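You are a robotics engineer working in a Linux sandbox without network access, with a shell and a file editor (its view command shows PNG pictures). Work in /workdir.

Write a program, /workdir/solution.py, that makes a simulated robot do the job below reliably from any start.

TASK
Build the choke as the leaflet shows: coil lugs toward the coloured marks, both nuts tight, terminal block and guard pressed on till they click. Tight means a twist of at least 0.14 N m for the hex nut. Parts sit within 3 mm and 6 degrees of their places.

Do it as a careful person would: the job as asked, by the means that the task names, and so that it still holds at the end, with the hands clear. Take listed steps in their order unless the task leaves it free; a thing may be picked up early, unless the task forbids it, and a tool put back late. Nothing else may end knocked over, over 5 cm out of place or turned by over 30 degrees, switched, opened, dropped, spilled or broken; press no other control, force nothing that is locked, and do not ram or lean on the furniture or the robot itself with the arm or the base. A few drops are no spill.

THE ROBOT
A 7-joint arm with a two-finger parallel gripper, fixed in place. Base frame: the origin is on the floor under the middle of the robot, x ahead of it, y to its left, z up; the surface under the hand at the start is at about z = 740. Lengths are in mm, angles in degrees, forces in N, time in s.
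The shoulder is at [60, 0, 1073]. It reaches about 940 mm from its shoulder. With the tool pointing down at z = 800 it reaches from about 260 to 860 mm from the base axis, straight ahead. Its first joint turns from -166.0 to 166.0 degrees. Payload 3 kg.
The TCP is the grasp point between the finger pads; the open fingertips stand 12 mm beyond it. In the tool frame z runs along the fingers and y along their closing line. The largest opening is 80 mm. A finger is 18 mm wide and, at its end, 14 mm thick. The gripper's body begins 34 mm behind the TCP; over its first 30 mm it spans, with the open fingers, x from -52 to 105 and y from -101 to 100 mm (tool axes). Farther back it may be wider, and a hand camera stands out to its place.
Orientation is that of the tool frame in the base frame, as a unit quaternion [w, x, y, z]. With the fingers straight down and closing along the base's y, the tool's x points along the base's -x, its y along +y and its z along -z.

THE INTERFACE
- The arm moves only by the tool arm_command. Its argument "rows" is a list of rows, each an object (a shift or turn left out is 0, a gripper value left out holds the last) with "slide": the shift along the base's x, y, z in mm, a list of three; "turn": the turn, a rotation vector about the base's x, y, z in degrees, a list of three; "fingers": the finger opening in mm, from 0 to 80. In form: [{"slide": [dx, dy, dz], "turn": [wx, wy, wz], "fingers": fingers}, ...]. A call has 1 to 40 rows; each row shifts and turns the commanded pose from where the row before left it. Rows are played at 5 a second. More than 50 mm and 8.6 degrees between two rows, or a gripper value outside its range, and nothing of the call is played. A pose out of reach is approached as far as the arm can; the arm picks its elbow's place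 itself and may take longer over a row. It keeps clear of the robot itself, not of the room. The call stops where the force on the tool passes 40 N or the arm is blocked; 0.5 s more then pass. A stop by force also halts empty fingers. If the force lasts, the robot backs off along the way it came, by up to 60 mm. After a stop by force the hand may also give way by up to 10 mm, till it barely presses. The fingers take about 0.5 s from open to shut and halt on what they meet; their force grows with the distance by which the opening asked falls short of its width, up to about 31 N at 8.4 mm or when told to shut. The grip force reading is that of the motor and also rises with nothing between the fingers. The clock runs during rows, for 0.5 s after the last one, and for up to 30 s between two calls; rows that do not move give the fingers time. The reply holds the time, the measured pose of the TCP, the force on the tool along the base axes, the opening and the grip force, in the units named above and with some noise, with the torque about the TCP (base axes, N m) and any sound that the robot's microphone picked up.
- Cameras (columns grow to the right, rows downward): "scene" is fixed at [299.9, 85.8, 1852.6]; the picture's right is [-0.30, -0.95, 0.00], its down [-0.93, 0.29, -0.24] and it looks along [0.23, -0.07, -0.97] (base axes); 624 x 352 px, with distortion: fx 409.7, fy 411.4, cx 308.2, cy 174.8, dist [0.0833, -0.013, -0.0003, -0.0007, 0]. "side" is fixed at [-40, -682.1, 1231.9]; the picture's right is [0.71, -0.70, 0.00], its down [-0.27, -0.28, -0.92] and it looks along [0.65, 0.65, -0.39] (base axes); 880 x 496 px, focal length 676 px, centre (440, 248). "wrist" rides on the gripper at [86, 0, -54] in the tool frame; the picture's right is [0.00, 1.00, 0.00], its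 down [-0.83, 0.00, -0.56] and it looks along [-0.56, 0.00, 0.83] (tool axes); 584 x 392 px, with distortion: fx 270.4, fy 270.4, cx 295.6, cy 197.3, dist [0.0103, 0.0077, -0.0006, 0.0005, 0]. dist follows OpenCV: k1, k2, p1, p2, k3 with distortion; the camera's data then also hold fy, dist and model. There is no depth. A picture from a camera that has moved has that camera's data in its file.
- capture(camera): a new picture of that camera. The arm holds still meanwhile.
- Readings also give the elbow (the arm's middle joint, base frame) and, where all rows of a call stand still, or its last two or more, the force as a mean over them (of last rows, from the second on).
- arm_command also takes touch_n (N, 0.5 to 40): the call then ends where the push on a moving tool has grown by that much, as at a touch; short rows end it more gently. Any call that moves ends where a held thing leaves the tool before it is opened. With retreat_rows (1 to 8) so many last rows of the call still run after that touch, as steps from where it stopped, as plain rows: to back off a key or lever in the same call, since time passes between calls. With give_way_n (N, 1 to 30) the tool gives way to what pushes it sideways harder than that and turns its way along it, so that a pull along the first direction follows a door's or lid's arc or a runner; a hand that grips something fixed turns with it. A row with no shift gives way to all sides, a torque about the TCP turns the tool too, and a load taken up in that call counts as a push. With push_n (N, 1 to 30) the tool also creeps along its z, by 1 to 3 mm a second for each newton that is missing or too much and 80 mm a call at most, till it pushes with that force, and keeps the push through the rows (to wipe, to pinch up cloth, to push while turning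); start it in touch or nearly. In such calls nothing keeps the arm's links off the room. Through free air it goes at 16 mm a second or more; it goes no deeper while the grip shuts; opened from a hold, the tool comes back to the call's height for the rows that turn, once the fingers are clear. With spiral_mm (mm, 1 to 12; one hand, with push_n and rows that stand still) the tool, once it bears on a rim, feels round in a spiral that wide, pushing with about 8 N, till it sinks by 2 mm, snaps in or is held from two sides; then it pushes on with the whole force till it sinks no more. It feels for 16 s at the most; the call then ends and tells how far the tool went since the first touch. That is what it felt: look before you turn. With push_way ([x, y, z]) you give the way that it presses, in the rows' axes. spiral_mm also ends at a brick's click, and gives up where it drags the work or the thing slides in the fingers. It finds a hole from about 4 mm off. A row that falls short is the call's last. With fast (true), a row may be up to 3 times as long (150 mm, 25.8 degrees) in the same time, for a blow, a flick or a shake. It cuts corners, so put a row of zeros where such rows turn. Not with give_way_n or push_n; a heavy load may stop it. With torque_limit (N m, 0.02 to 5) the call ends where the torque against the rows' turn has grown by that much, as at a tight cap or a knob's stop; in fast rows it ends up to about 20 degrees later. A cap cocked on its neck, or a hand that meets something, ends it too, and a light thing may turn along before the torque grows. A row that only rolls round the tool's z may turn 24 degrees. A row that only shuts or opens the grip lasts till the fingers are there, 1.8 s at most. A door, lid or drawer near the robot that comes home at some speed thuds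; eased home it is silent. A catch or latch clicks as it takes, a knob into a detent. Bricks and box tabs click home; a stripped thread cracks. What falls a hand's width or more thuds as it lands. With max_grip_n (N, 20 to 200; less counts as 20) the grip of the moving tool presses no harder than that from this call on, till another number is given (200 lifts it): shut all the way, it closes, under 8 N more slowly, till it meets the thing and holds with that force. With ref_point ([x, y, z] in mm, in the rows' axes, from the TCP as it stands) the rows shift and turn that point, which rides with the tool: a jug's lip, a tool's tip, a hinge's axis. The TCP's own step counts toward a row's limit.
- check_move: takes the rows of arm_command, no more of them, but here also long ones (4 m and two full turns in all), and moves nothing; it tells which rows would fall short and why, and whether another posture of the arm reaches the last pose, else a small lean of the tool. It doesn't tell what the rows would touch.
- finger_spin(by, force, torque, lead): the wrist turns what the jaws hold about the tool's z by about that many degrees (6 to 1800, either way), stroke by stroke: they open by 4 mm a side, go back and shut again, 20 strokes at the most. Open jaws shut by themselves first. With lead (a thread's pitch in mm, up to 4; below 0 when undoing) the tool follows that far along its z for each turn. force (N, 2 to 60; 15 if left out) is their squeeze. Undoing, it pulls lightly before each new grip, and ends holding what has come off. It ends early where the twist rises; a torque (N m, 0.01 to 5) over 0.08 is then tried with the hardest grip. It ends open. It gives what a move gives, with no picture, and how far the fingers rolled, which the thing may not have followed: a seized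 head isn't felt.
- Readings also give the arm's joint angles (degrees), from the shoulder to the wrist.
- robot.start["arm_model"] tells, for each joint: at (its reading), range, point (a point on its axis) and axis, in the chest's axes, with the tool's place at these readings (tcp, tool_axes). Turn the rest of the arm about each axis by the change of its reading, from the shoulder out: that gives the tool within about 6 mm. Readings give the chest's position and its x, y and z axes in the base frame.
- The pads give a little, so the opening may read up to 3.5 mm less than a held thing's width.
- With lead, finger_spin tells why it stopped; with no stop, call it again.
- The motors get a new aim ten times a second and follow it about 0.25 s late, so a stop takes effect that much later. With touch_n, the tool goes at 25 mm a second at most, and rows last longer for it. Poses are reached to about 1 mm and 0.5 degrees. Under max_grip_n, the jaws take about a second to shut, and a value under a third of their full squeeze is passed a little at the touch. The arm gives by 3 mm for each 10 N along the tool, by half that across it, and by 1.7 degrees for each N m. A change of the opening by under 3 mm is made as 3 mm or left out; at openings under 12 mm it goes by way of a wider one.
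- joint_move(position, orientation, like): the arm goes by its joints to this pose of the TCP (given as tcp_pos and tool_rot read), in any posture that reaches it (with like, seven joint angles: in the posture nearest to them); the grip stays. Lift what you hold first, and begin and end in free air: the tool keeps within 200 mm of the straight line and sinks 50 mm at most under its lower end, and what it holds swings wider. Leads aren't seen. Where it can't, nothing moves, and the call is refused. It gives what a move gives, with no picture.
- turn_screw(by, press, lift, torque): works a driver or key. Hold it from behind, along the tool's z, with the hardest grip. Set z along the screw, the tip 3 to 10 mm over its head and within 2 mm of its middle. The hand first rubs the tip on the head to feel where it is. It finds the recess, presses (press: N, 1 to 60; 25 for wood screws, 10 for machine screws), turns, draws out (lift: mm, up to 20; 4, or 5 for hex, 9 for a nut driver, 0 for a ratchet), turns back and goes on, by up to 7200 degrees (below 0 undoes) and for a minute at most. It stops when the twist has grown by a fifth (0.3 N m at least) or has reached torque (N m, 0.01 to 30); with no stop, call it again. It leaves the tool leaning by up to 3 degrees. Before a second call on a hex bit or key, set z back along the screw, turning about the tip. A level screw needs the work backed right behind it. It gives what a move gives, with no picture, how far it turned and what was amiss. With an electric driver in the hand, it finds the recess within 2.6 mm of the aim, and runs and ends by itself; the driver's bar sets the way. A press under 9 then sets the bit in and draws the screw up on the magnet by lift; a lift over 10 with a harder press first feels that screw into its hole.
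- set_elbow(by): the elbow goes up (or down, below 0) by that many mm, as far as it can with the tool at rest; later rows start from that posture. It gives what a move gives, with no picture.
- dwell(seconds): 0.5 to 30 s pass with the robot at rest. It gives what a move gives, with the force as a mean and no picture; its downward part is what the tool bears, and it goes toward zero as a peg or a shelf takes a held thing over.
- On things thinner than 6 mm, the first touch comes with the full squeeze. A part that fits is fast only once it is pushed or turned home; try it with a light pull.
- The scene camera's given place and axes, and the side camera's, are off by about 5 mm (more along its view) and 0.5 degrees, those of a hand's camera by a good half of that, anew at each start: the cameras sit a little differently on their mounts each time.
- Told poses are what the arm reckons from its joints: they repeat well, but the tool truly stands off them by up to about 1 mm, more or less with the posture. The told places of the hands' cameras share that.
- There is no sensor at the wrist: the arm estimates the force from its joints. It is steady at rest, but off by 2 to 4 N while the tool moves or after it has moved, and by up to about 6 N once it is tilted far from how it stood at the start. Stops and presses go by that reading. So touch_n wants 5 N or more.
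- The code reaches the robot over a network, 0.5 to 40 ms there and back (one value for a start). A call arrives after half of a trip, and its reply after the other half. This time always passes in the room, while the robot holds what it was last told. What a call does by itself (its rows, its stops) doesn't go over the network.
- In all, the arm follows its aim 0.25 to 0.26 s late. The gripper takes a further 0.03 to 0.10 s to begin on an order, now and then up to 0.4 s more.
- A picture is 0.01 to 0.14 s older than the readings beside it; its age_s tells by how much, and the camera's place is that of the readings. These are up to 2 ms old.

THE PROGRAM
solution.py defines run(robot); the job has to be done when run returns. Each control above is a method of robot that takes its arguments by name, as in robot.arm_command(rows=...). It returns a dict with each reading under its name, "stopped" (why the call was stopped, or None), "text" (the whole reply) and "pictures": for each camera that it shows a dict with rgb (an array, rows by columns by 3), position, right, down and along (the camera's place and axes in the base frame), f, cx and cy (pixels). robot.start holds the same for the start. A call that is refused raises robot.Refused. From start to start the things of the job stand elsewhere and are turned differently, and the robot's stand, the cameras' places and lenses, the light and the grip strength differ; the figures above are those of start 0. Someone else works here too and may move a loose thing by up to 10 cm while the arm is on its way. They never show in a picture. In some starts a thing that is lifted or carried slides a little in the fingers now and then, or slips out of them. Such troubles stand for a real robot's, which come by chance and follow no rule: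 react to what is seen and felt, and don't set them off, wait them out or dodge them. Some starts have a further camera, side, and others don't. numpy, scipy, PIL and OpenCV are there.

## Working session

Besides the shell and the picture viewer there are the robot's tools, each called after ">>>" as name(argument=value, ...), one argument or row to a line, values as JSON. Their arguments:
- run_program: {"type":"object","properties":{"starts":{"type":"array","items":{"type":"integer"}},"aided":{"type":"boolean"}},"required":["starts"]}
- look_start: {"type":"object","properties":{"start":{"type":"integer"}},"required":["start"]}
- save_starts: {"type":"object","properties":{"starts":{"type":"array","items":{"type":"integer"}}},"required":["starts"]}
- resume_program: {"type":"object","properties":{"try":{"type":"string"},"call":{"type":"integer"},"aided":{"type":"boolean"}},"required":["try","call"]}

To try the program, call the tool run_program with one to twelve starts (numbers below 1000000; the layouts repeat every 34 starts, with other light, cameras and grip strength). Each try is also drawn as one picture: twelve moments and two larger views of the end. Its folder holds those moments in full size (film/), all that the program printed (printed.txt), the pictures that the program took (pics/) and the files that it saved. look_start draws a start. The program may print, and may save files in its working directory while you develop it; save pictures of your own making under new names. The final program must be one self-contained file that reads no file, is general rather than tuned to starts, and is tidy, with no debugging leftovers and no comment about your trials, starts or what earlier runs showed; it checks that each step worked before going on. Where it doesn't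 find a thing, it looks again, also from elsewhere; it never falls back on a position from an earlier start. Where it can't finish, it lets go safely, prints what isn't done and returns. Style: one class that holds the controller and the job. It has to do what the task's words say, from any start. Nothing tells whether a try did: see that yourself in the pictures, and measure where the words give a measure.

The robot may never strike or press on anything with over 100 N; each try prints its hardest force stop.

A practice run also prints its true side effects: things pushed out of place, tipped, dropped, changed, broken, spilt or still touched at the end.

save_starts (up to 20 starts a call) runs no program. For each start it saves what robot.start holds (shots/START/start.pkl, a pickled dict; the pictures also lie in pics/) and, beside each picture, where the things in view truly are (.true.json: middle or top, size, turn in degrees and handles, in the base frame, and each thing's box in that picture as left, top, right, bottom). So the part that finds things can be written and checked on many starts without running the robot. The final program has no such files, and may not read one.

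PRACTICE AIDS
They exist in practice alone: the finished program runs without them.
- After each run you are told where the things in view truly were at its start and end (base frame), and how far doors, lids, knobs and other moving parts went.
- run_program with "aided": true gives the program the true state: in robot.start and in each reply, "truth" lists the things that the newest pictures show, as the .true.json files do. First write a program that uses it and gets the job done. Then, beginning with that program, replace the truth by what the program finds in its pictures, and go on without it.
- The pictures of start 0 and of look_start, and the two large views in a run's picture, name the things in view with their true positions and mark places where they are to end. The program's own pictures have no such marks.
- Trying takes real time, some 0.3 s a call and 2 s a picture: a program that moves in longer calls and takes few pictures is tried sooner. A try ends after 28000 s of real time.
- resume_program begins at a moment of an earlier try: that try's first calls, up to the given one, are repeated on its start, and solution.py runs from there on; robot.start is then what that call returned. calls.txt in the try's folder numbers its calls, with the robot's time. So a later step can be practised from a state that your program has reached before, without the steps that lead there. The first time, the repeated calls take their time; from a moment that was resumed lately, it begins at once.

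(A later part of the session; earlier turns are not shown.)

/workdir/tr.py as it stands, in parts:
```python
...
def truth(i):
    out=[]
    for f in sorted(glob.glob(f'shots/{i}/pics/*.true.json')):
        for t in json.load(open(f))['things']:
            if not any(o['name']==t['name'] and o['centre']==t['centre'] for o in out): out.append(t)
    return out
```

View /workdir/v/a.png

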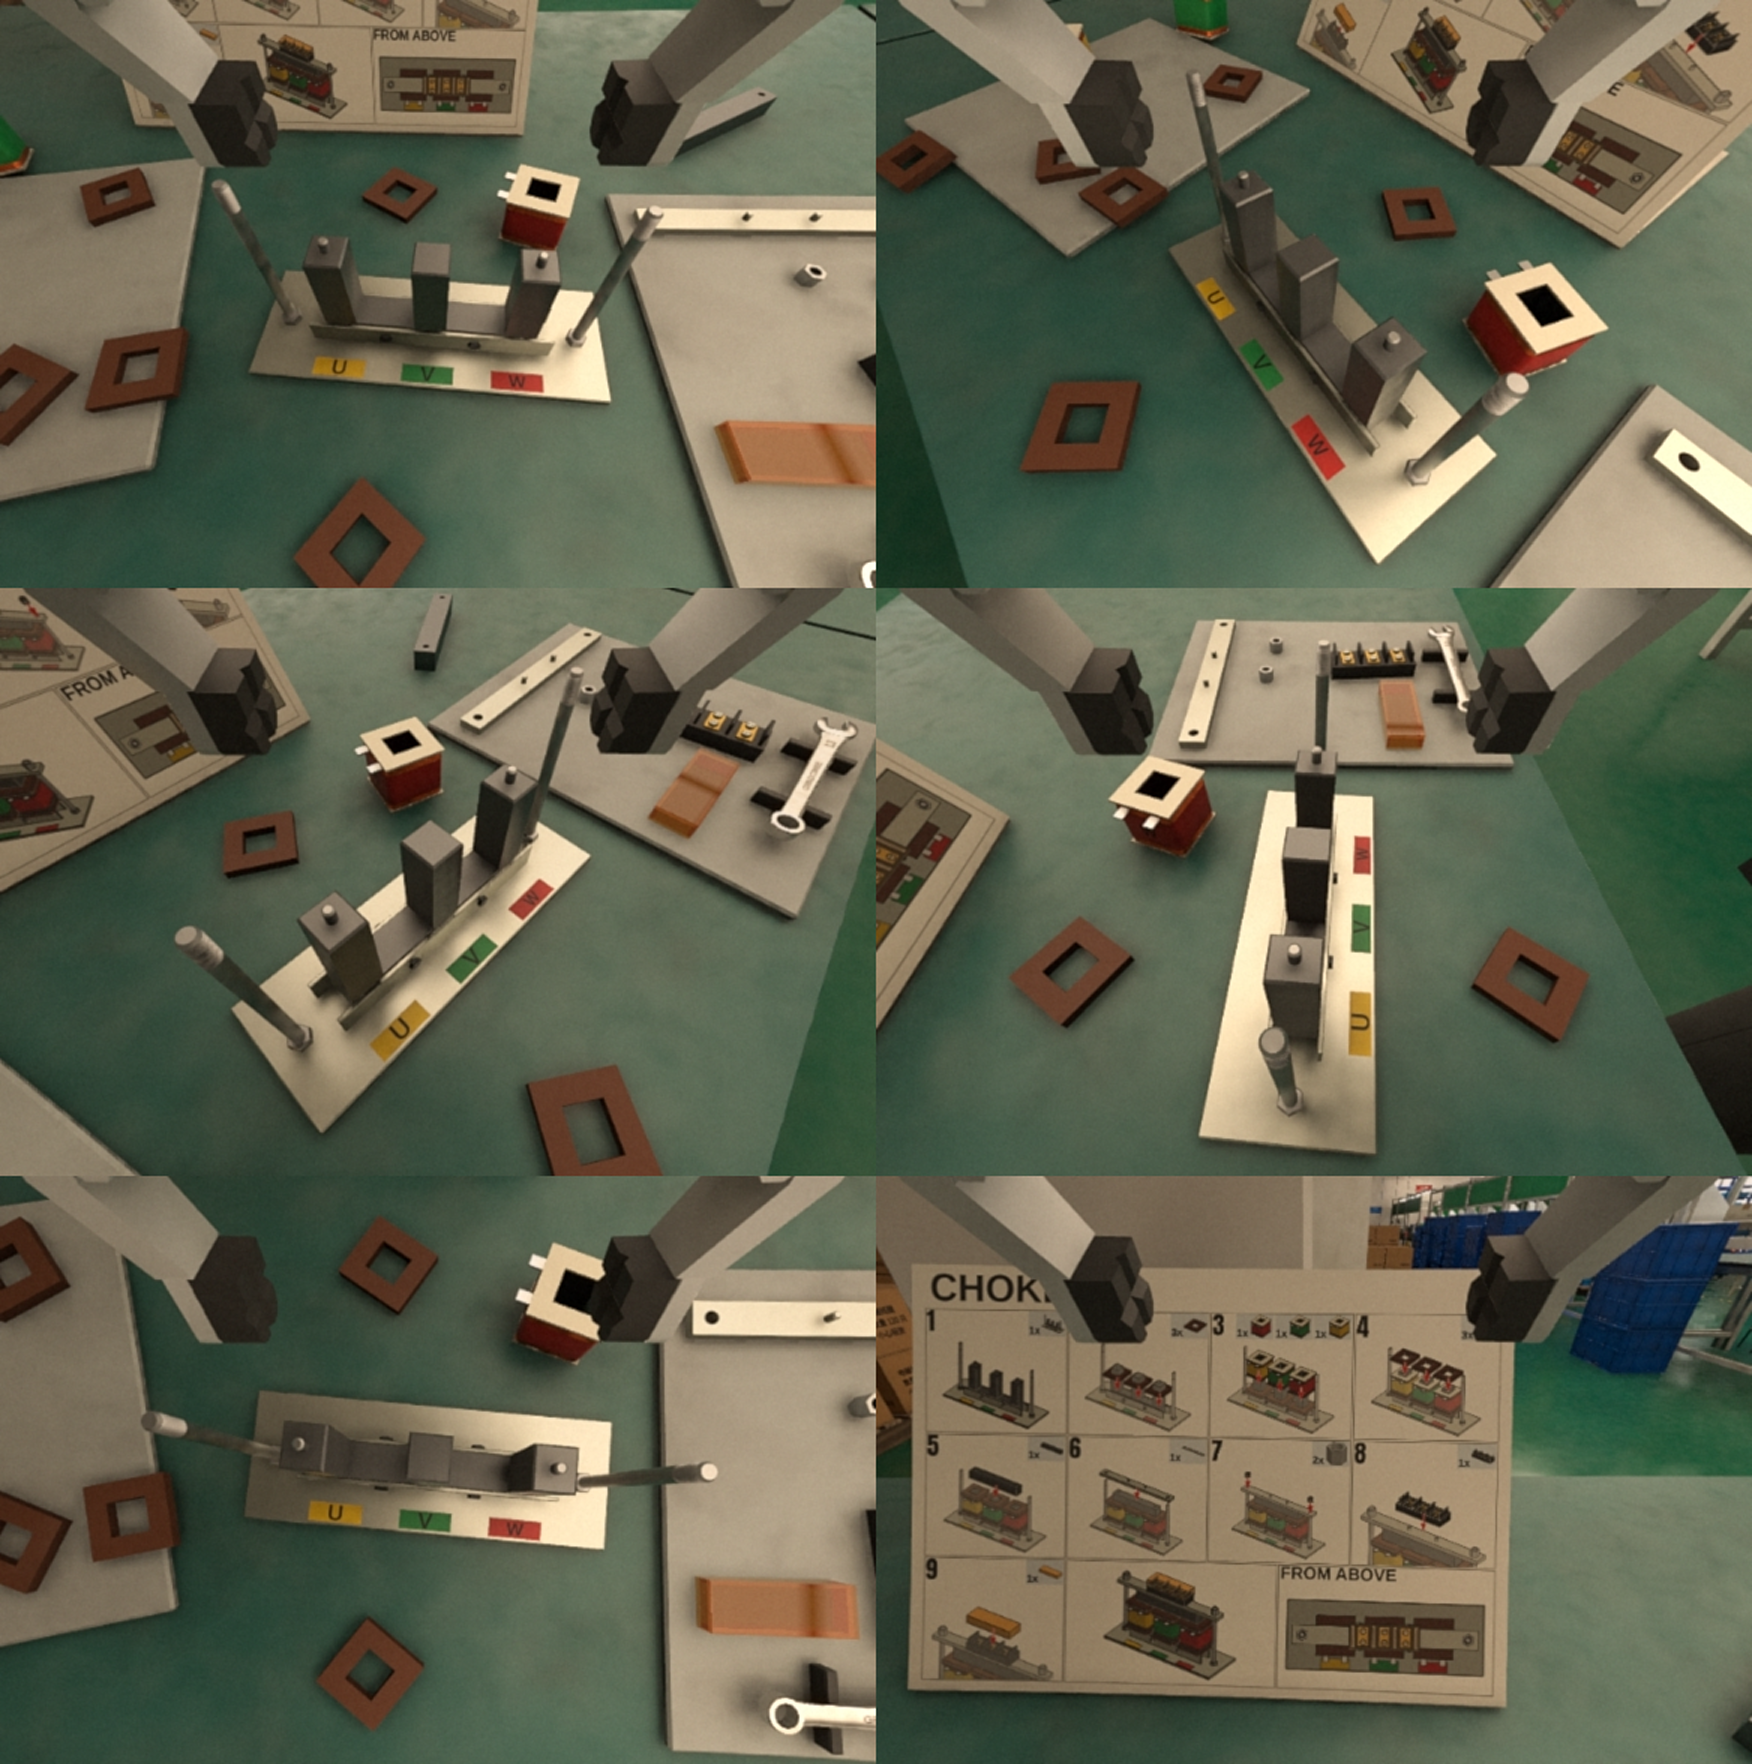

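View /workdir/v/b.png

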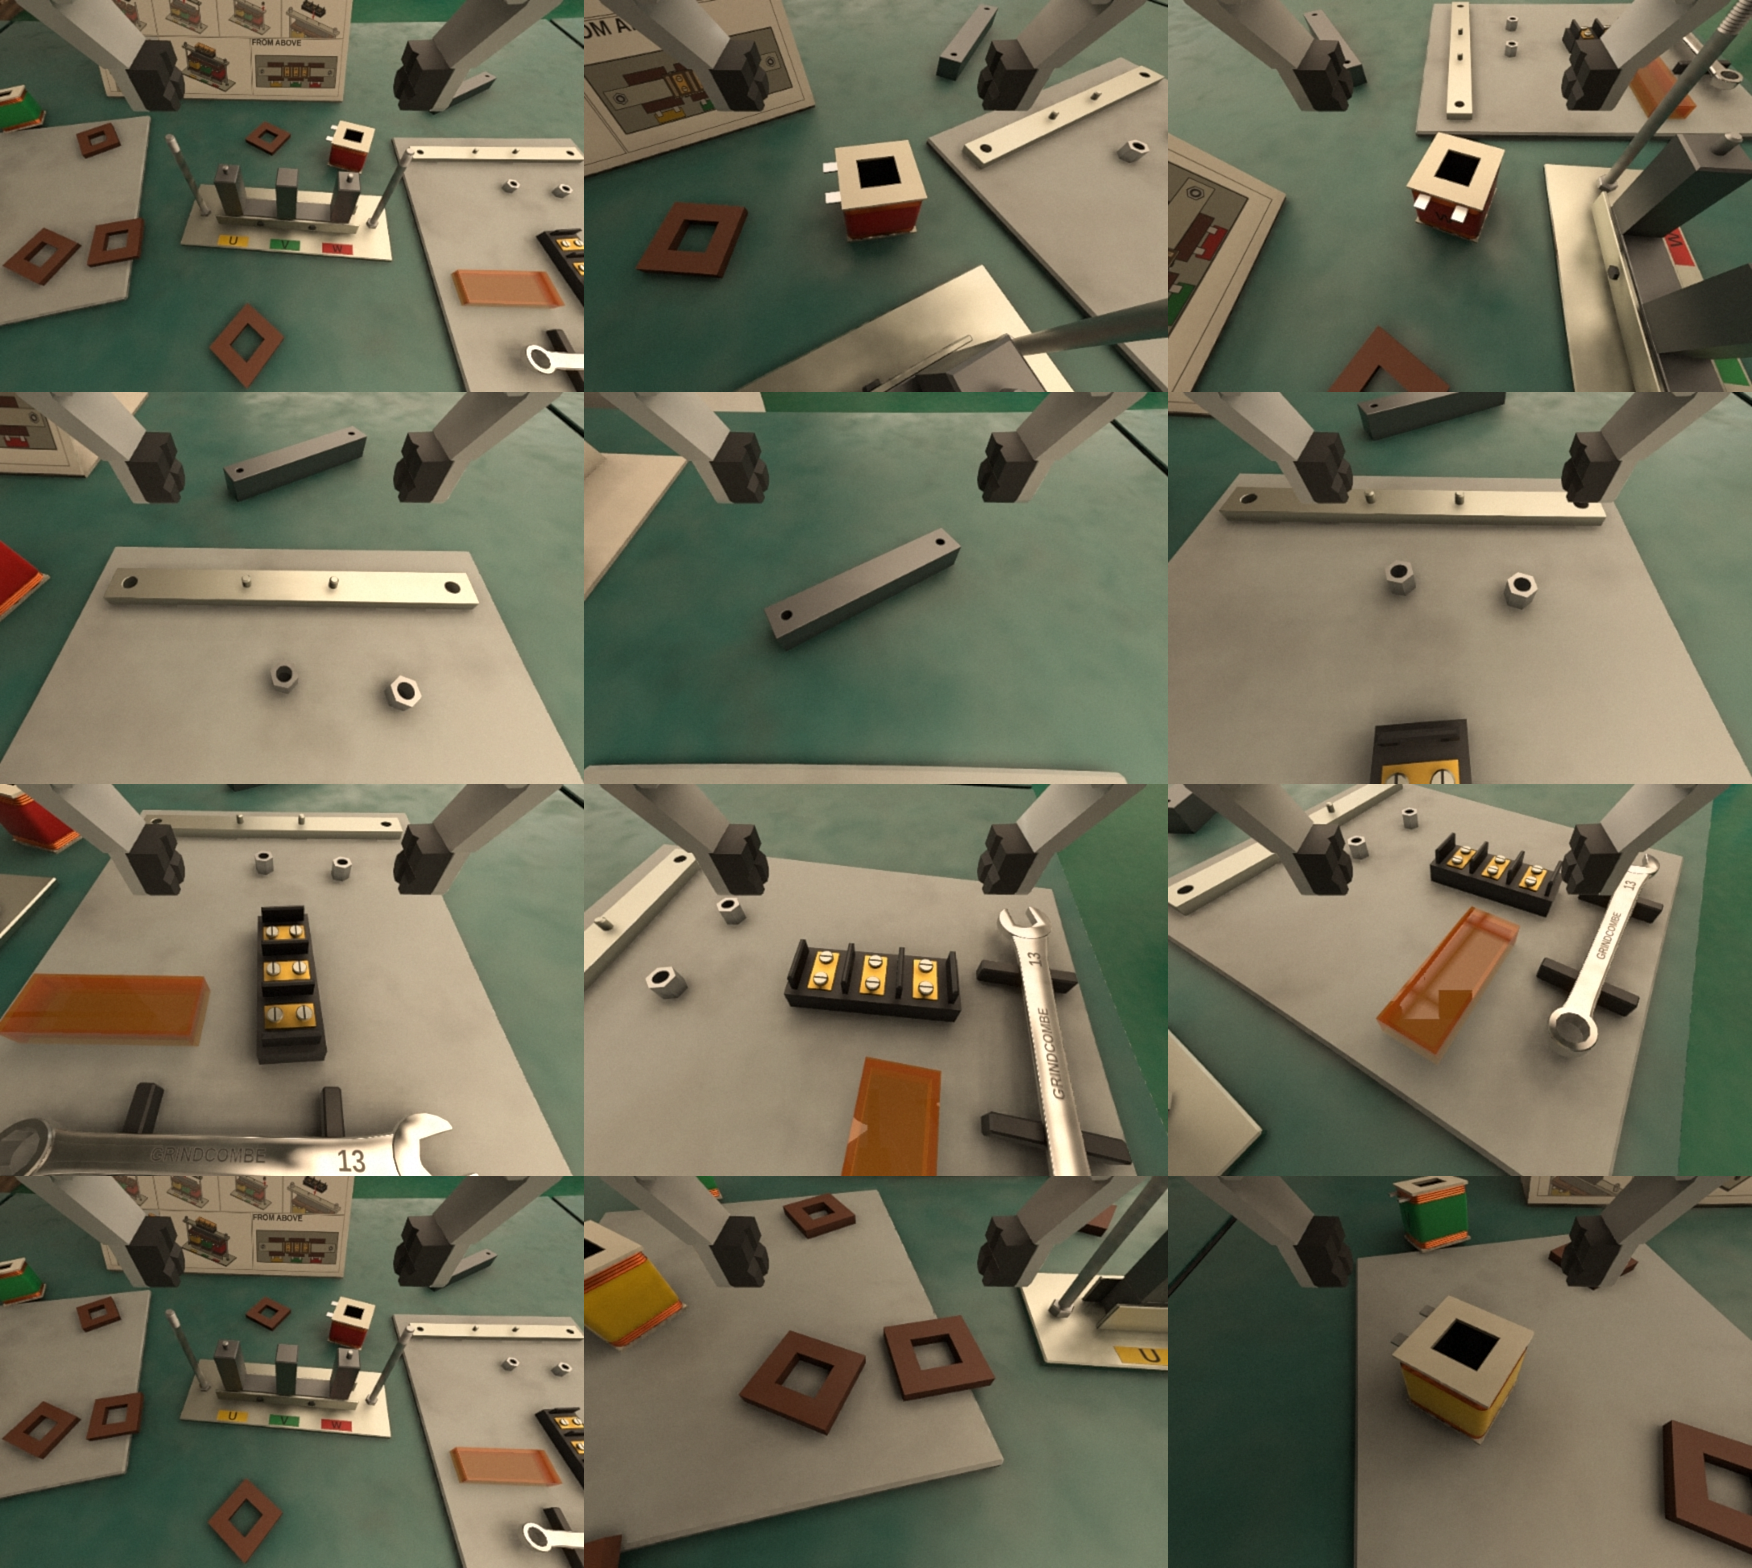

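View /workdir/v/c.png

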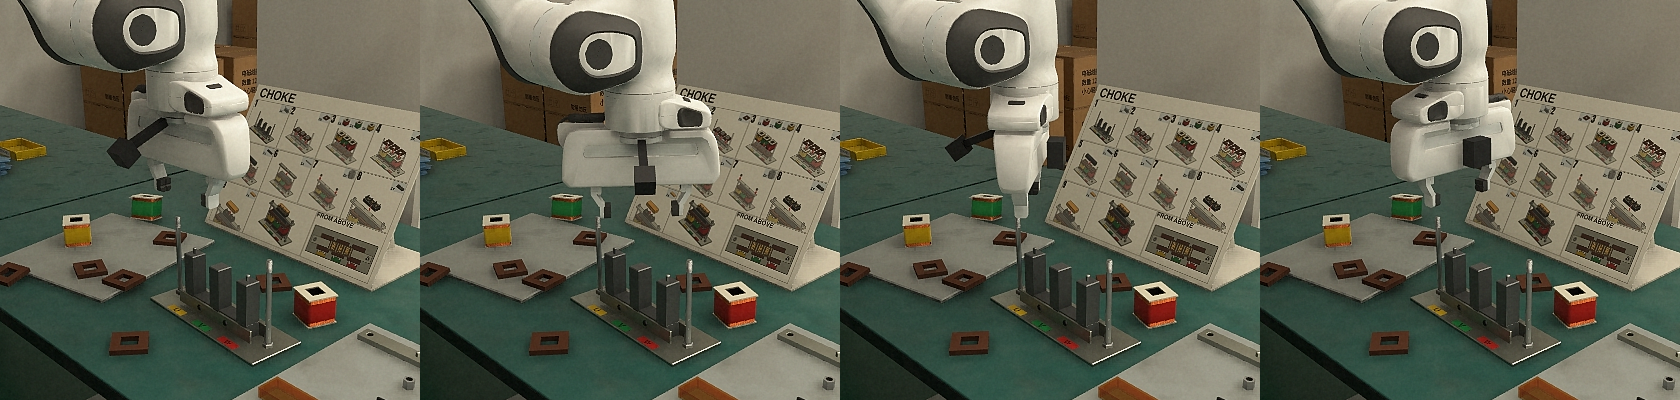

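```bash
cd /workdir
python3 -c "
import pickle,cv2,numpy as np
L=pickle.load(open('log0.pkl','rb'))
W=[(t,r['pictures']['wrist']) for t,r in L if 'wrist' in r['pictures']]
im=W[5][1]['rgb'][::-1,::-1,::-1]
a=cv2.resize(im[85:350,20:425],None,fx=4,fy=4,interpolation=cv2.INTER_CUBIC)
cv2.imwrite('v/a.png',np.clip(a*1.5,0,255).astype(np.uint8))
S=[r['pictures']['side']['rgb'][60:230,290:510,::-1] for t,r in L if 'side' in r['pictures']]
S=[cv2.resize(s,None,fx=3.5,fy=3.5,interpolation=cv2.INTER_CUBIC) for s in S]
cv2.imwrite('v/c.png',np.hstack(S[1:3]))
"
```

```text
(no output)
```

View /workdir/v/a.png

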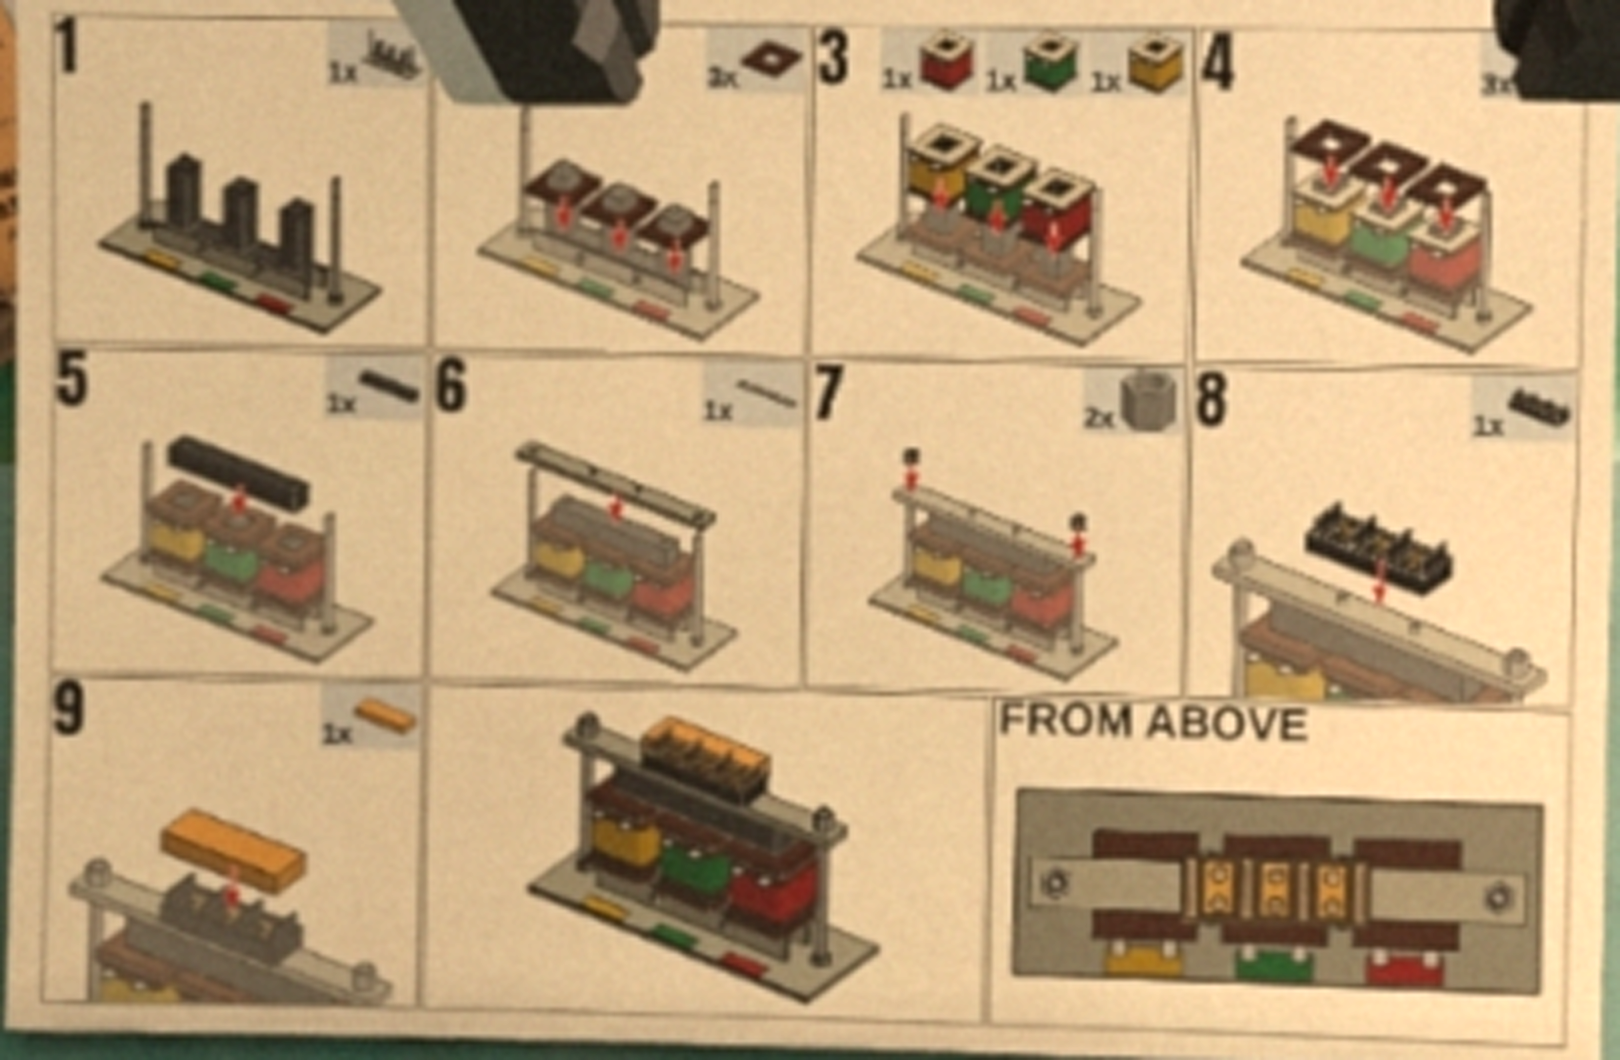

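View /workdir/v/c.png

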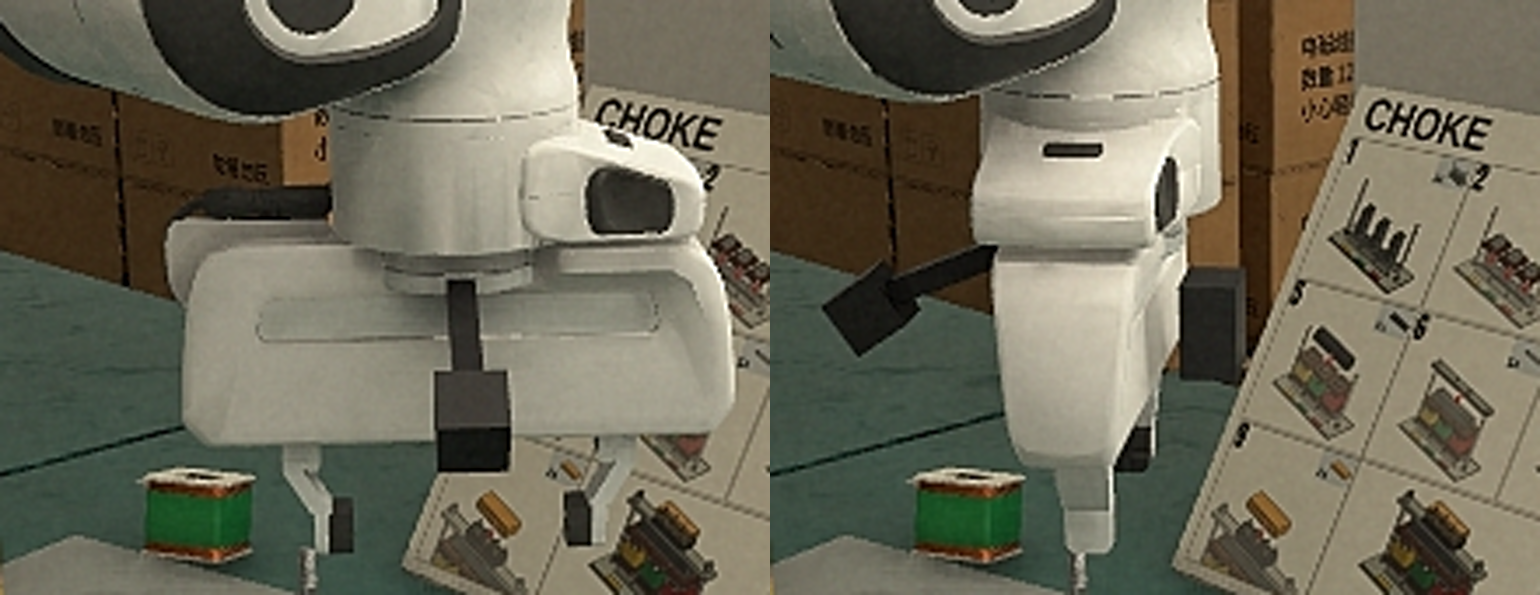

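```bash
cd /workdir; cat > geo.py <<'E'
from types import SimpleNamespace
import cv2
import numpy as np
from scipy.spatial.transform import Rotation

def pose(rot=None, pos=(0, 0, 0)):
    T = np.eye(4)
    if rot is not None:
        T[:3, :3] = rot
    T[:3, 3] = pos
    return T
def shift(x=0., y=0., z=0.): return pose(None, (x, y, z))
def turn(axis, degrees):
    return pose(Rotation.from_euler(axis, degrees, degrees=True).as_matrix())
def inv(T):
    return pose(T[:3, :3].T, -T[:3, :3].T @ T[:3, 3])
def apply(T, pts): return np.asarray(pts, float) @ T[:3, :3].T + T[:3, 3]
def twist(x): return pose(Rotation.from_rotvec(x[3:]).as_matrix(), x[:3])
def untwist(T): return np.r_[T[:3,3], Rotation.from_matrix(T[:3,:3]).as_rotvec()]

def make_view(pic):
    R = np.array([pic['right'], pic['down'], pic['along']], float).T
    u, _, vt = np.linalg.svd(R)
    return SimpleNamespace(told=pose(u @ vt, pic['position']), cam=pose(u @ vt, pic['position']), rgb=pic['rgb'].astype(np.float32),
        f=np.array([pic['f'], pic.get('fy', pic['f'])]), c=np.array([pic['cx'], pic['cy']]), dist=np.array(pic.get('dist', np.zeros(5)), float))
def lens(view, p):
    z = np.maximum(p[..., 2], 1.)
    x, y = np.clip(p[..., 0] / z,-3,3), np.clip(p[..., 1] / z,-3,3)
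    k1, k2, p1, p2, k3 = view.dist
    r2 = np.minimum(x * x + y * y, 2.2)
    g = 1 + r2 * (k1 + r2 * (k2 + r2 * k3))
    return np.stack([x * g + 2 * p1 * x * y + p2 * (r2 + 2 * x * x), y * g + p1 * (r2 + 2 * y * y) + 2 * p2 * x * y], -1) * view.f + view.c
def sample(img, uv):
    uv = np.asarray(uv, np.float32)
    m = uv.reshape(-1, uv.shape[-2], 2)
    return cv2.remap(img, m, None, cv2.INTER_LINEAR, borderMode=cv2.BORDER_REPLICATE).reshape(uv.shape[:-1] + img.shape[2:])

def prism(poly, z0, z1):
    poly = np.array(poly, float)
    d = np.roll(poly, -1, 0) - poly
    n = np.c_[d[:, 1], -d[:, 0], np.zeros(len(d))] / np.linalg.norm(d, axis=1)[:, None]
    return np.r_[np.c_[n, (n[:, :2] * poly).sum(1)], [[0, 0, 1, z1], [0, 0, -1, -z0]]]
def rect(x, y, w, d): return [(x-w/2,y-d/2),(x+w/2,y-d/2),(x+w/2,y+d/2),(x-w/2,y+d/2)]
def ngon(x, y, r, n=8, a0=0): return [(x+r*np.cos(a+a0), y+r*np.sin(a+a0)) for a in np.arange(n)*2*np.pi/n]
def loop(poly, z): return [((*a, z), (*b, z)) for a, b in zip(poly, poly[1:]+poly[:1])]
def cage(poly, z0, z1): return loop(poly, z0)+loop(poly, z1)+[((*a,z0),(*a,z1)) for a in poly]
def build(solids, lines, posts=(), counts=None, step=3.):
    K = max(len(s) for s in solids)
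    S = np.array([np.r_[s, np.tile(s[:1], (K-len(s), 1))] for s in solids])
    L = np.array(lines, float)
    ln = np.linalg.norm(L[:,1]-L[:,0], axis=1)
    if counts is None: counts = np.maximum(1, np.round(ln/step-.3)).astype(int)
    i = np.repeat(np.arange(len(L)), counts)
    t = np.concatenate([(np.arange(n)+.75)/(n+.5) for n in counts])
    d = (L[:,1]-L[:,0])[i]
    return SimpleNamespace(solids=S, pts=L[i,0]+d*t[:,None], dirs=d/ln[i,None], posts=list(posts), counts=counts, line=i)
def outline(m, eye):
    P, D = [m.pts], [m.dirs]
    for x, y, r, z0, z1, n in m.posts:
        v = eye[:2]-(x, y); dd = np.linalg.norm(v); a = np.arctan2(v[1], v[0]); b = np.arccos(min(r/dd, 1))
        z = z0+(z1-z0)*(np.arange(n)+.5)/n
        for s in (-b, b):
            P.append(np.c_[np.full(n, x+r*np.cos(a+s)), np.full(n, y+r*np.sin(a+s)), z]); D.append(np.tile([0,0,1.], (n,1)))
    return np.concatenate(P), np.concatenate(D)
def hidden(S, eye, pts, grow=-.3):
    n = S[..., :3]
    room = (S[..., 3]+grow-n@eye)[..., None]
    rate = n@(pts-eye).T
    rate = np.where(np.abs(rate) < 1e-9, 1e-9, rate)
    t = room/rate
    enter = np.where(rate < 0, t, 0).max(1).clip(0); leave = np.where(rate > 0, t, 1).min(1).clip(None, 1)
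    return (enter < leave).any(0)
def match(view, pc, dc, reach):
    uv = lens(view, pc); t = lens(view, pc+dc*.5)-uv
    t /= np.linalg.norm(t, axis=1)[:, None]+1e-9
    n = t[:, ::-1]*(1, -1)
    s = np.arange(-reach-1.5, reach+1.6, .5)
    base = uv[:, None]+s[None, :, None]*n[:, None]
    prof = sum(sample(view.rgb, base+k*t[:, None]) for k in (-1, 0, 1))/3
    prof = (prof[:,2:]+2*prof[:,1:-1]+prof[:,:-2])/4
    g = np.linalg.norm(prof[:, 2:]-prof[:, :-2], axis=2)
    s = s[3:-3]; mid = g[:, 1:-1]
    peak = (mid >= g[:, :-2]) & (mid > g[:, 2:])
    score = peak*mid/(mid+15)*np.exp(-(s/reach)**2)
    k = score.argmax(1); r = np.arange(len(k))
    a, b, c = g[r, k], g[r, k+1], g[r, k+2]
    off = s[k]+.25*np.clip((a-c)/np.minimum(a-2*b+c, -1e-6),-1,1)
    w = peak[r, k]*b*b/(b*b+64)
    return uv+off[:, None]*n, n, w
E
cat > fitdims.py <<'E'
from geo import *
import pickle
from scipy.optimize import least_squares
def core(d):
    S=[prism(rect(0,0,250,90),0,d.pz), prism(rect(0,0,2*d.px+d.lw,d.ld),d.pz,d.yz)]
    L=loop(rect(0,0,d.bw,d.bd),d.pz); P=[]
    for k in (-1,0,1):
        r=rect(k*d.px,0,d.lw,d.ld); S.append(prism(r,d.yz,d.lz)); L+=cage(r,d.yz,d.lz)
        L+=loop(rect(k*d.mx,-d.my,d.mw,d.md),d.pz)
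    for k in (-1,1):
        S+= [prism(ngon(k*d.sx,0,d.sr),d.pz,d.sz),prism(ngon(k*d.px,0,d.pr),d.lz,d.pinz),prism(rect(0,k*(d.ld/2+1.5),d.cw,3),d.pz,d.cz)]
        P+=[(k*d.sx,0,d.sr,15,120,25),(k*d.px,0,d.pr,d.lz+1,d.pinz-1,3)]
        L+=loop(ngon(k*d.sx,0,d.tr,12),d.sz)+loop(ngon(k*d.px,0,d.pr,8),d.pinz)
        L+=[((-d.cw/2,k*d.cy,d.cz),(d.cw/2,k*d.cy,d.cz)),((-d.cw/2,k*d.cy,d.pz),(d.cw/2,k*d.cy,d.pz))]
    return S,L,P
def collar(d):
    o,i=rect(0,0,d.w,d.d),rect(0,0,d.hw,d.hd)
    S=[prism(rect(k*(d.w+d.hw)/4,0,(d.w-d.hw)/2,d.d),-4,4) for k in(-1,1)]+[prism(rect(0,k*(d.d+d.hd)/4,d.w,(d.d-d.hd)/2),-4,4) for k in(-1,1)]
    return S,cage(o,-d.h/2,d.h/2)+cage(i,-d.h/2,d.h/2),[]
def coil(d):
    o=rect(0,0,d.w,d.d); b=rect(0,0,d.bw,d.bd)
    S=[prism(o,21,23),prism(o,-23,-21),prism(b,-21,21)]
    L=loop(o,23)+loop(rect(0,0,d.hw,d.hd),23)+loop(o,d.fz)
    for k in(-1,1):
        r=rect(k*d.lx,-(d.ly+22)/2,d.lw,d.ly-22); S.append(prism(r,d.lz-1,d.lz)); L+=loop(r,d.lz)
    return S,L,[]
def yoke(d):
    o=rect(0,0,d.w,d.d)
    return [prism(o,-d.h/2,d.h/2)],cage(o,-d.h/2,d.h/2)+sum([loop(ngon(k*d.hx,0,d.hr,12),d.h/2) for k in(-1,1)],[]),[]
def bar(d):
    o=rect(0,0,d.w,d.d)
    return [prism(o,0,d.h)]+[prism(ngon(k*d.px,0,d.pr),d.h,d.pz) for k in (-1,1)],cage(o,0,d.h)+sum([loop(ngon(k*d.hx,0,d.hr,16),d.h)+loop(ngon(k*d.px,0,d.pr,8),d.pz) for k in(-1,1)],[]),[(k*d.px,0,d.pr,d.h+1,d.pz-1,3) for k in(-1,1)]
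def nut(d):
    o=ngon(0,0,d.r,6,np.pi/6)
    return [prism(o,-6,6)],cage(o,-d.h/2,d.h/2)+loop(ngon(0,0,d.hr,16),d.h/2),[]
def block(d):
    o=rect(0,0,d.w,d.d); S=[prism(o,0,d.h)]; L=cage(o,0,d.h)
    for x in (-d.f2,-d.f1,d.f1,d.f2):
        r=rect(x,0,d.fw,d.fd); S.append(prism(r,d.h,d.fz)); L+=cage(r,d.h,d.fz)
    for k in (-1,0,1):
        L+=loop(rect(k*d.tx,0,d.tw,d.td),d.tz)
        for j in (-1,1): S.append(prism(ngon(k*d.tx,j*6,4.2),d.h,d.h+5))
    return S,L,[]
def guard(d):
    o=rect(0,0,d.w,d.d)
    return [prism(o,0,d.h)],cage(o,0,d.h),[]
def fit(fn,dims,poses,views,mount,free_mount=False,fixed=(),reaches=(6,4,3,2,1.5,1.5),name='a',maxd=330,flat=False,step=3.):
    keys=[k for k in dims if k not in fixed]; dims=dict(dims); poses=list(poses)
    m0=build(*fn(SimpleNamespace(**dims)),step=step)
    for it,reach in enumerate(reaches):
        m=build(*fn(SimpleNamespace(**dims)),counts=m0.counts); obs=[]
        for j,T in enumerate(poses):
          for v in views:
            C=inv(v.told@mount)@T; eye=inv(C)[:3,3]
            if np.linalg.norm(C[:3,3])>maxd: continue
            P,D=outline(m,eye); pc=apply(C,P); uv=lens(v,pc)
            ok=~hidden(m.solids,eye,P)&(pc[:,2]>30)&(uv>8).all(1)&(uv<(576,384)).all(1)&~((uv[:,1]>275)&(np.abs(uv[:,0]-295)>90))
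            if ok.sum()<10: continue
            t,n,w=match(v,pc[ok],D[ok]@C[:3,:3].T,reach); obs.append((j,v,ok,t,n,w,eye))
        x0=np.r_[np.zeros(6*len(poses)+6),[dims[k] for k in keys]]
        def unpack(x):
            return [T@twist(x[6*j:6*j+6]*(1,1,1,.01*(not flat),.01*(not flat),.01)) for j,T in enumerate(poses)],mount@twist(x[6*len(poses):6*len(poses)+6]*(1,1,1,.01,.01,.01)*free_mount),{**dims,**dict(zip(keys,x[6*len(poses)+6:]))}
        def res(x):
            Ts,M,dd=unpack(x); mm=build(*fn(SimpleNamespace(**dd)),counts=m0.counts)
            return np.concatenate([((lens(v,apply(inv(v.told@M)@Ts[j],outline(mm,eye)[0][ok]))-t)*n).sum(1)*np.sqrt(w) for j,v,ok,t,n,w,eye in obs]+[(x-x0)*np.r_[np.full(6*len(poses)+6,.05),np.full(len(keys),3 if it<2 else .3)]])
        r=least_squares(res,x0,loss='cauchy',f_scale=reach/4,max_nfev=12)
        poses,mount,dims=unpack(r.x)
    print(name,'views',len(obs),'med',np.median(np.abs(r.fun)).round(3),{k:round(float(v),2) for k,v in dims.items()})
    for T in poses: print('   ',T[:3,3].round(2),Rotation.from_matrix(T[:3,:3]).as_euler('ZYX',degrees=True).round(2))
    m=build(*fn(SimpleNamespace(**dims)),step=1.); tiles=[]
    for j,v,ok,t,n,w,eye in sorted(obs,key=lambda o:np.linalg.norm(o[6]))[:4]:
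        P,D=outline(m,eye); uv=lens(v,apply(inv(v.told@mount)@poses[j],P[~hidden(m.solids,eye,P)]))
        uv=uv[(uv>0).all(1)&(uv<(584,392)).all(1)]
        c=(uv.min(0)+uv.max(0))/2; s=440/((uv.max(0)-uv.min(0)).max()+10)
        im=cv2.warpAffine(v.rgb[...,::-1],np.array([[-s,0,220+s*c[0]],[0,-s,220+s*c[1]]]),(440,440),flags=cv2.INTER_CUBIC).clip(0,255).astype(np.uint8)
        for p in (220-s*(uv-c)).round().astype(int):
            if 0<=p[0]<439 and 0<=p[1]<439: im[p[1]:p[1]+2,p[0]:p[0]+2]=(255,255,0)
        tiles.append(im)
    while len(tiles)<4: tiles.append(tiles[0]*0)
    cv2.imwrite(f'v/f_{name}.png',np.hstack(tiles))
    return poses,mount,dims
def at(x,y,z,a,b=0): return shift(x,y,z)@turn('z',a)
if __name__=='__main__':
    L=pickle.load(open('log0.pkl','rb'))
    V=[make_view(r['pictures']['wrist']) for t,r in L if 'wrist' in r['pictures']]
    d=dict(pz=4,px=62,lw=22,ld=24,yz=26,lz=88,bw=250,bd=90,mx=62,my=36,mw=36,md=14,sx=106,sr=4,tr=3.7,sz=137,pr=2.5,pinz=94,cw=160,cz=24,cy=15)
    P,M,d=fit(core,d,[at(562,-36,740,-95)],V[:7],np.eye(4),True,fixed=('bw','bd'),name='core',reaches=(8,6,4,3,2,1.5,1.5))
    print(untwist(M)); np.save('M0.npy',M)
E
python3 fitdims.py
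```

```text
core views 5 med 0.235 {'pz': 5.21, 'px': 62.44, 'lw': 21.98, 'ld': 24.06, 'yz': 19.96, 'lz': 89.78, 'bw': 250.0, 'bd': 90.0, 'mx': 62.53, 'my': 37.26, 'mw': 36.19, 'md': 15.26, 'sx': 105.71, 'sr': 3.85, 'tr': 3.08, 'sz': 137.44, 'pr': 2.77, 'pinz': 90.7, 'cw': 160.0, 'cz': 25.95, 'cy': 12.64}
    [562.66 -35.65 739.8 ] [-9.546e+01  2.000e-02  2.000e-02]
[ 1.76401926e+00 -1.73452432e+00  5.40393781e-01 -1.29579913e-03
 -4.53492476e-03  6.09026687e-03]
```

View /workdir/v/f_core.png

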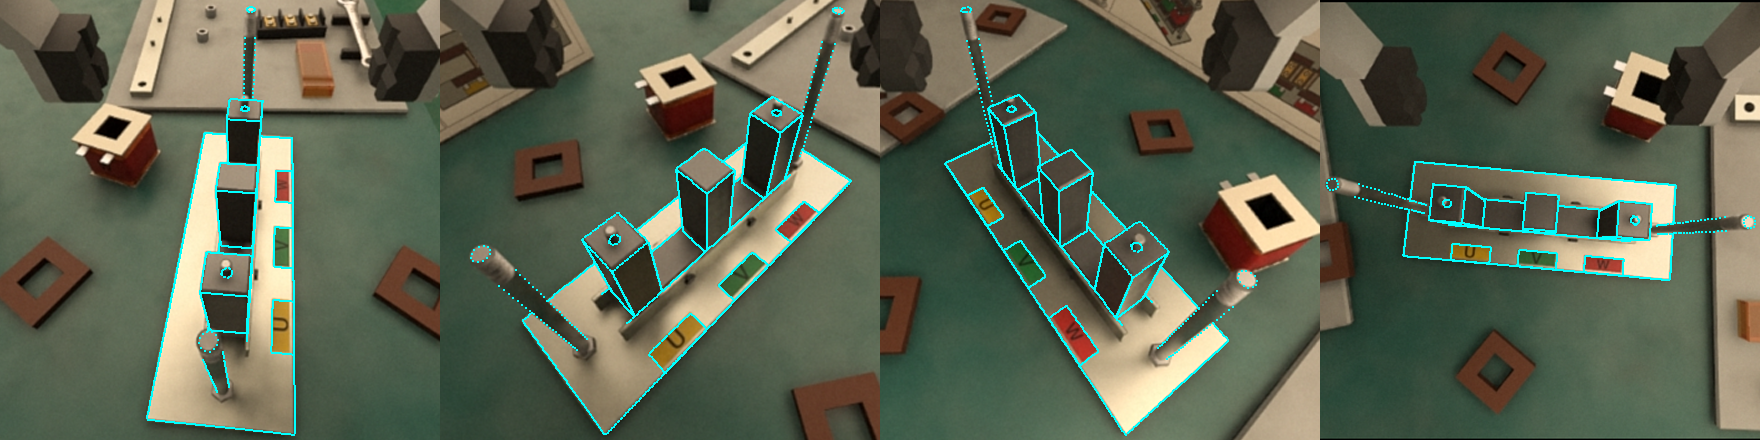

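```bash
cd /workdir; cat > f2.py <<'E'
from fitdims import *
np.set_printoptions(suppress=True)
L=pickle.load(open('log0.pkl','rb'))
V=[make_view(r['pictures']['wrist']) for t,r in L if 'wrist' in r['pictures']]
d=dict(pz=5,px=62,lw=22,ld=24,yz=27,lz=89,bw=250,bd=90,mx=62,my=37,mw=36,md=15,sx=105,sr=4,tr=3.3,sz=137,pr=2.5,pinz=96.5,cw=166,cz=25,cy=15)
P,M,d=fit(core,d,[at(562.6,-35.6,740,-95.4)],V[:9],np.load('M0.npy'),True,name='core',reaches=(3,2,1.5,1.5,1.5),maxd=400)
print(untwist(M)); np.save('M0.npy',M)
fit(collar,dict(w=50,d=52,h=8,hw=24,hd=26),[at(515,238,752,-23),at(710,-7,744,-35),at(531,163,752,11),at(425,4,744,-130)],V,M,name='collar',maxd=280,reaches=(4,3,2,1.5,1.5))
fit(coil,dict(w=48,d=50,bw=45,bd=47,hw=24,hd=26,fz=-21,lx=12,ly=34,lw=6,lz=20),[at(573,368,771,147)@shift(0,4.5),at(670,-123,763,159)@shift(0,4.5)],V,M,name='coil',maxd=280,reaches=(4,3,2,1.5,1.5))
fit(yoke,dict(w=146,d=24,h=22,hx=62,hr=3),[at(813,-345,751,120)],V,M,name='yoke',maxd=400,reaches=(4,3,2,1.5,1.5),flat=True)
fit(bar,dict(w=236,d=24,h=8,hx=105,hr=5,px=28,pr=2.5,pz=15),[at(663,-335,748,-91)],V,M,name='bar',maxd=400,reaches=(5,4,3,2,1.5,1.5),flat=True)
fit(nut,dict(r=7.5,h=12,hr=4),[at(604,-331,754,-14),at(596,-392,754,98)],V,M,name='nut',maxd=250,reaches=(4,3,2,1.5,1.5),flat=True,step=1.5)
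fit(block,dict(w=90,d=32,h=14,f1=13,f2=39,fw=3,fd=28,fz=25,tx=26,tw=14,td=24,tz=15.5),[at(491,-350,748,3)],V,M,name='block',maxd=250,reaches=(5,4,3,2,1.5,1.5),flat=True)
fit(guard,dict(w=90,d=33,h=15),[at(472,-260,748,-91)],V,M,name='guard',maxd=340,reaches=(4,3,2,1.5,1.5),flat=True)
cv2.imwrite('v/a.png',np.vstack([np.hstack([cv2.imread(f'v/f_{n}.png')[:,:880] for n in p]) for p in [('collar','coil'),('yoke','bar'),('nut','block'),('guard','core')]]))
E
python3 f2.py
```

```text
core views 8 med 0.246 {'pz': 4.95, 'px': 62.1, 'lw': 21.94, 'ld': 23.89, 'yz': 26.3, 'lz': 89.26, 'bw': 249.27, 'bd': 89.23, 'mx': 62.3, 'my': 37.03, 'mw': 36.01, 'md': 15.23, 'sx': 105.18, 'sr': 3.84, 'tr': 3.01, 'sz': 136.75, 'pr': 2.91, 'pinz': 98.63, 'cw': 166.0, 'cz': 23.72, 'cy': 14.46}
    [562.59 -35.69 739.95] [-95.35   0.07  -0.01]
[ 1.34524837 -1.60222868  1.77771605 -0.0006008  -0.00308304  0.00458561]
collar views 7 med 0.095 {'w': 50.25, 'd': 52.27, 'h': 7.7, 'hw': 23.06, 'hd': 25.06}
    [515.02 238.1  752.02] [-23.29   0.21  -0.07]
    [710.09  -6.02 744.46] [-35.05   0.14   0.04]
    [530.81 162.42 751.69] [10.91  0.07 -0.08]
    [425.49   4.41 743.05] [-129.85    0.03    0.25]
coil views 6 med 0.203 {'w': 48.12, 'd': 50.14, 'bw': 45.0, 'bd': 47.0, 'hw': 22.57, 'hd': 24.53, 'fz': -19.81, 'lx': 11.94, 'ly': 34.04, 'lw': 7.21, 'lz': 18.33}
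    [570.88 364.48 771.2 ] [147.43  -0.02  -1.08]
    [ 669.45 -127.17  763.08] [158.78   0.86   0.02]
yoke views 4 med 0.133 {'w': 146.16, 'd': 23.94, 'h': 21.54, 'hx': 62.24, 'hr': 3.27}
    [ 814.16 -344.6   750.9 ] [120.37   0.     0.  ]
bar views 8 med 0.258 {'w': 236.14, 'd': 23.67, 'h': 7.91, 'hx': 104.97, 'hr': 4.61, 'px': 28.1, 'pr': 2.89, 'pz': 13.97}
    [ 663.49 -334.45  748.01] [-91.27   0.     0.  ]
nut views 8 med 0.158 {'r': 7.57, 'h': 12.05, 'hr': 4.19}
    [ 604.54 -331.17  754.62] [-14.44   0.     0.  ]
    [ 596.22 -391.93  754.25] [98.35  0.    0.  ]
block views 4 med 0.159 {'w': 89.85, 'd': 31.96, 'h': 13.81, 'f1': 13.49, 'f2': 39.98, 'fw': 3.01, 'fd': 25.75, 'fz': 23.84, 'tx': 27.03, 'tw': 12.38, 'td': 24.28, 'tz': 15.37}
    [ 491.06 -349.36  748.44] [3.22 0.   0.  ]
guard views 3 med 0.199 {'w': 89.83, 'd': 32.97, 'h': 14.77}
    [ 472.23 -260.04  748.53] [-91.4   0.    0. ]
```

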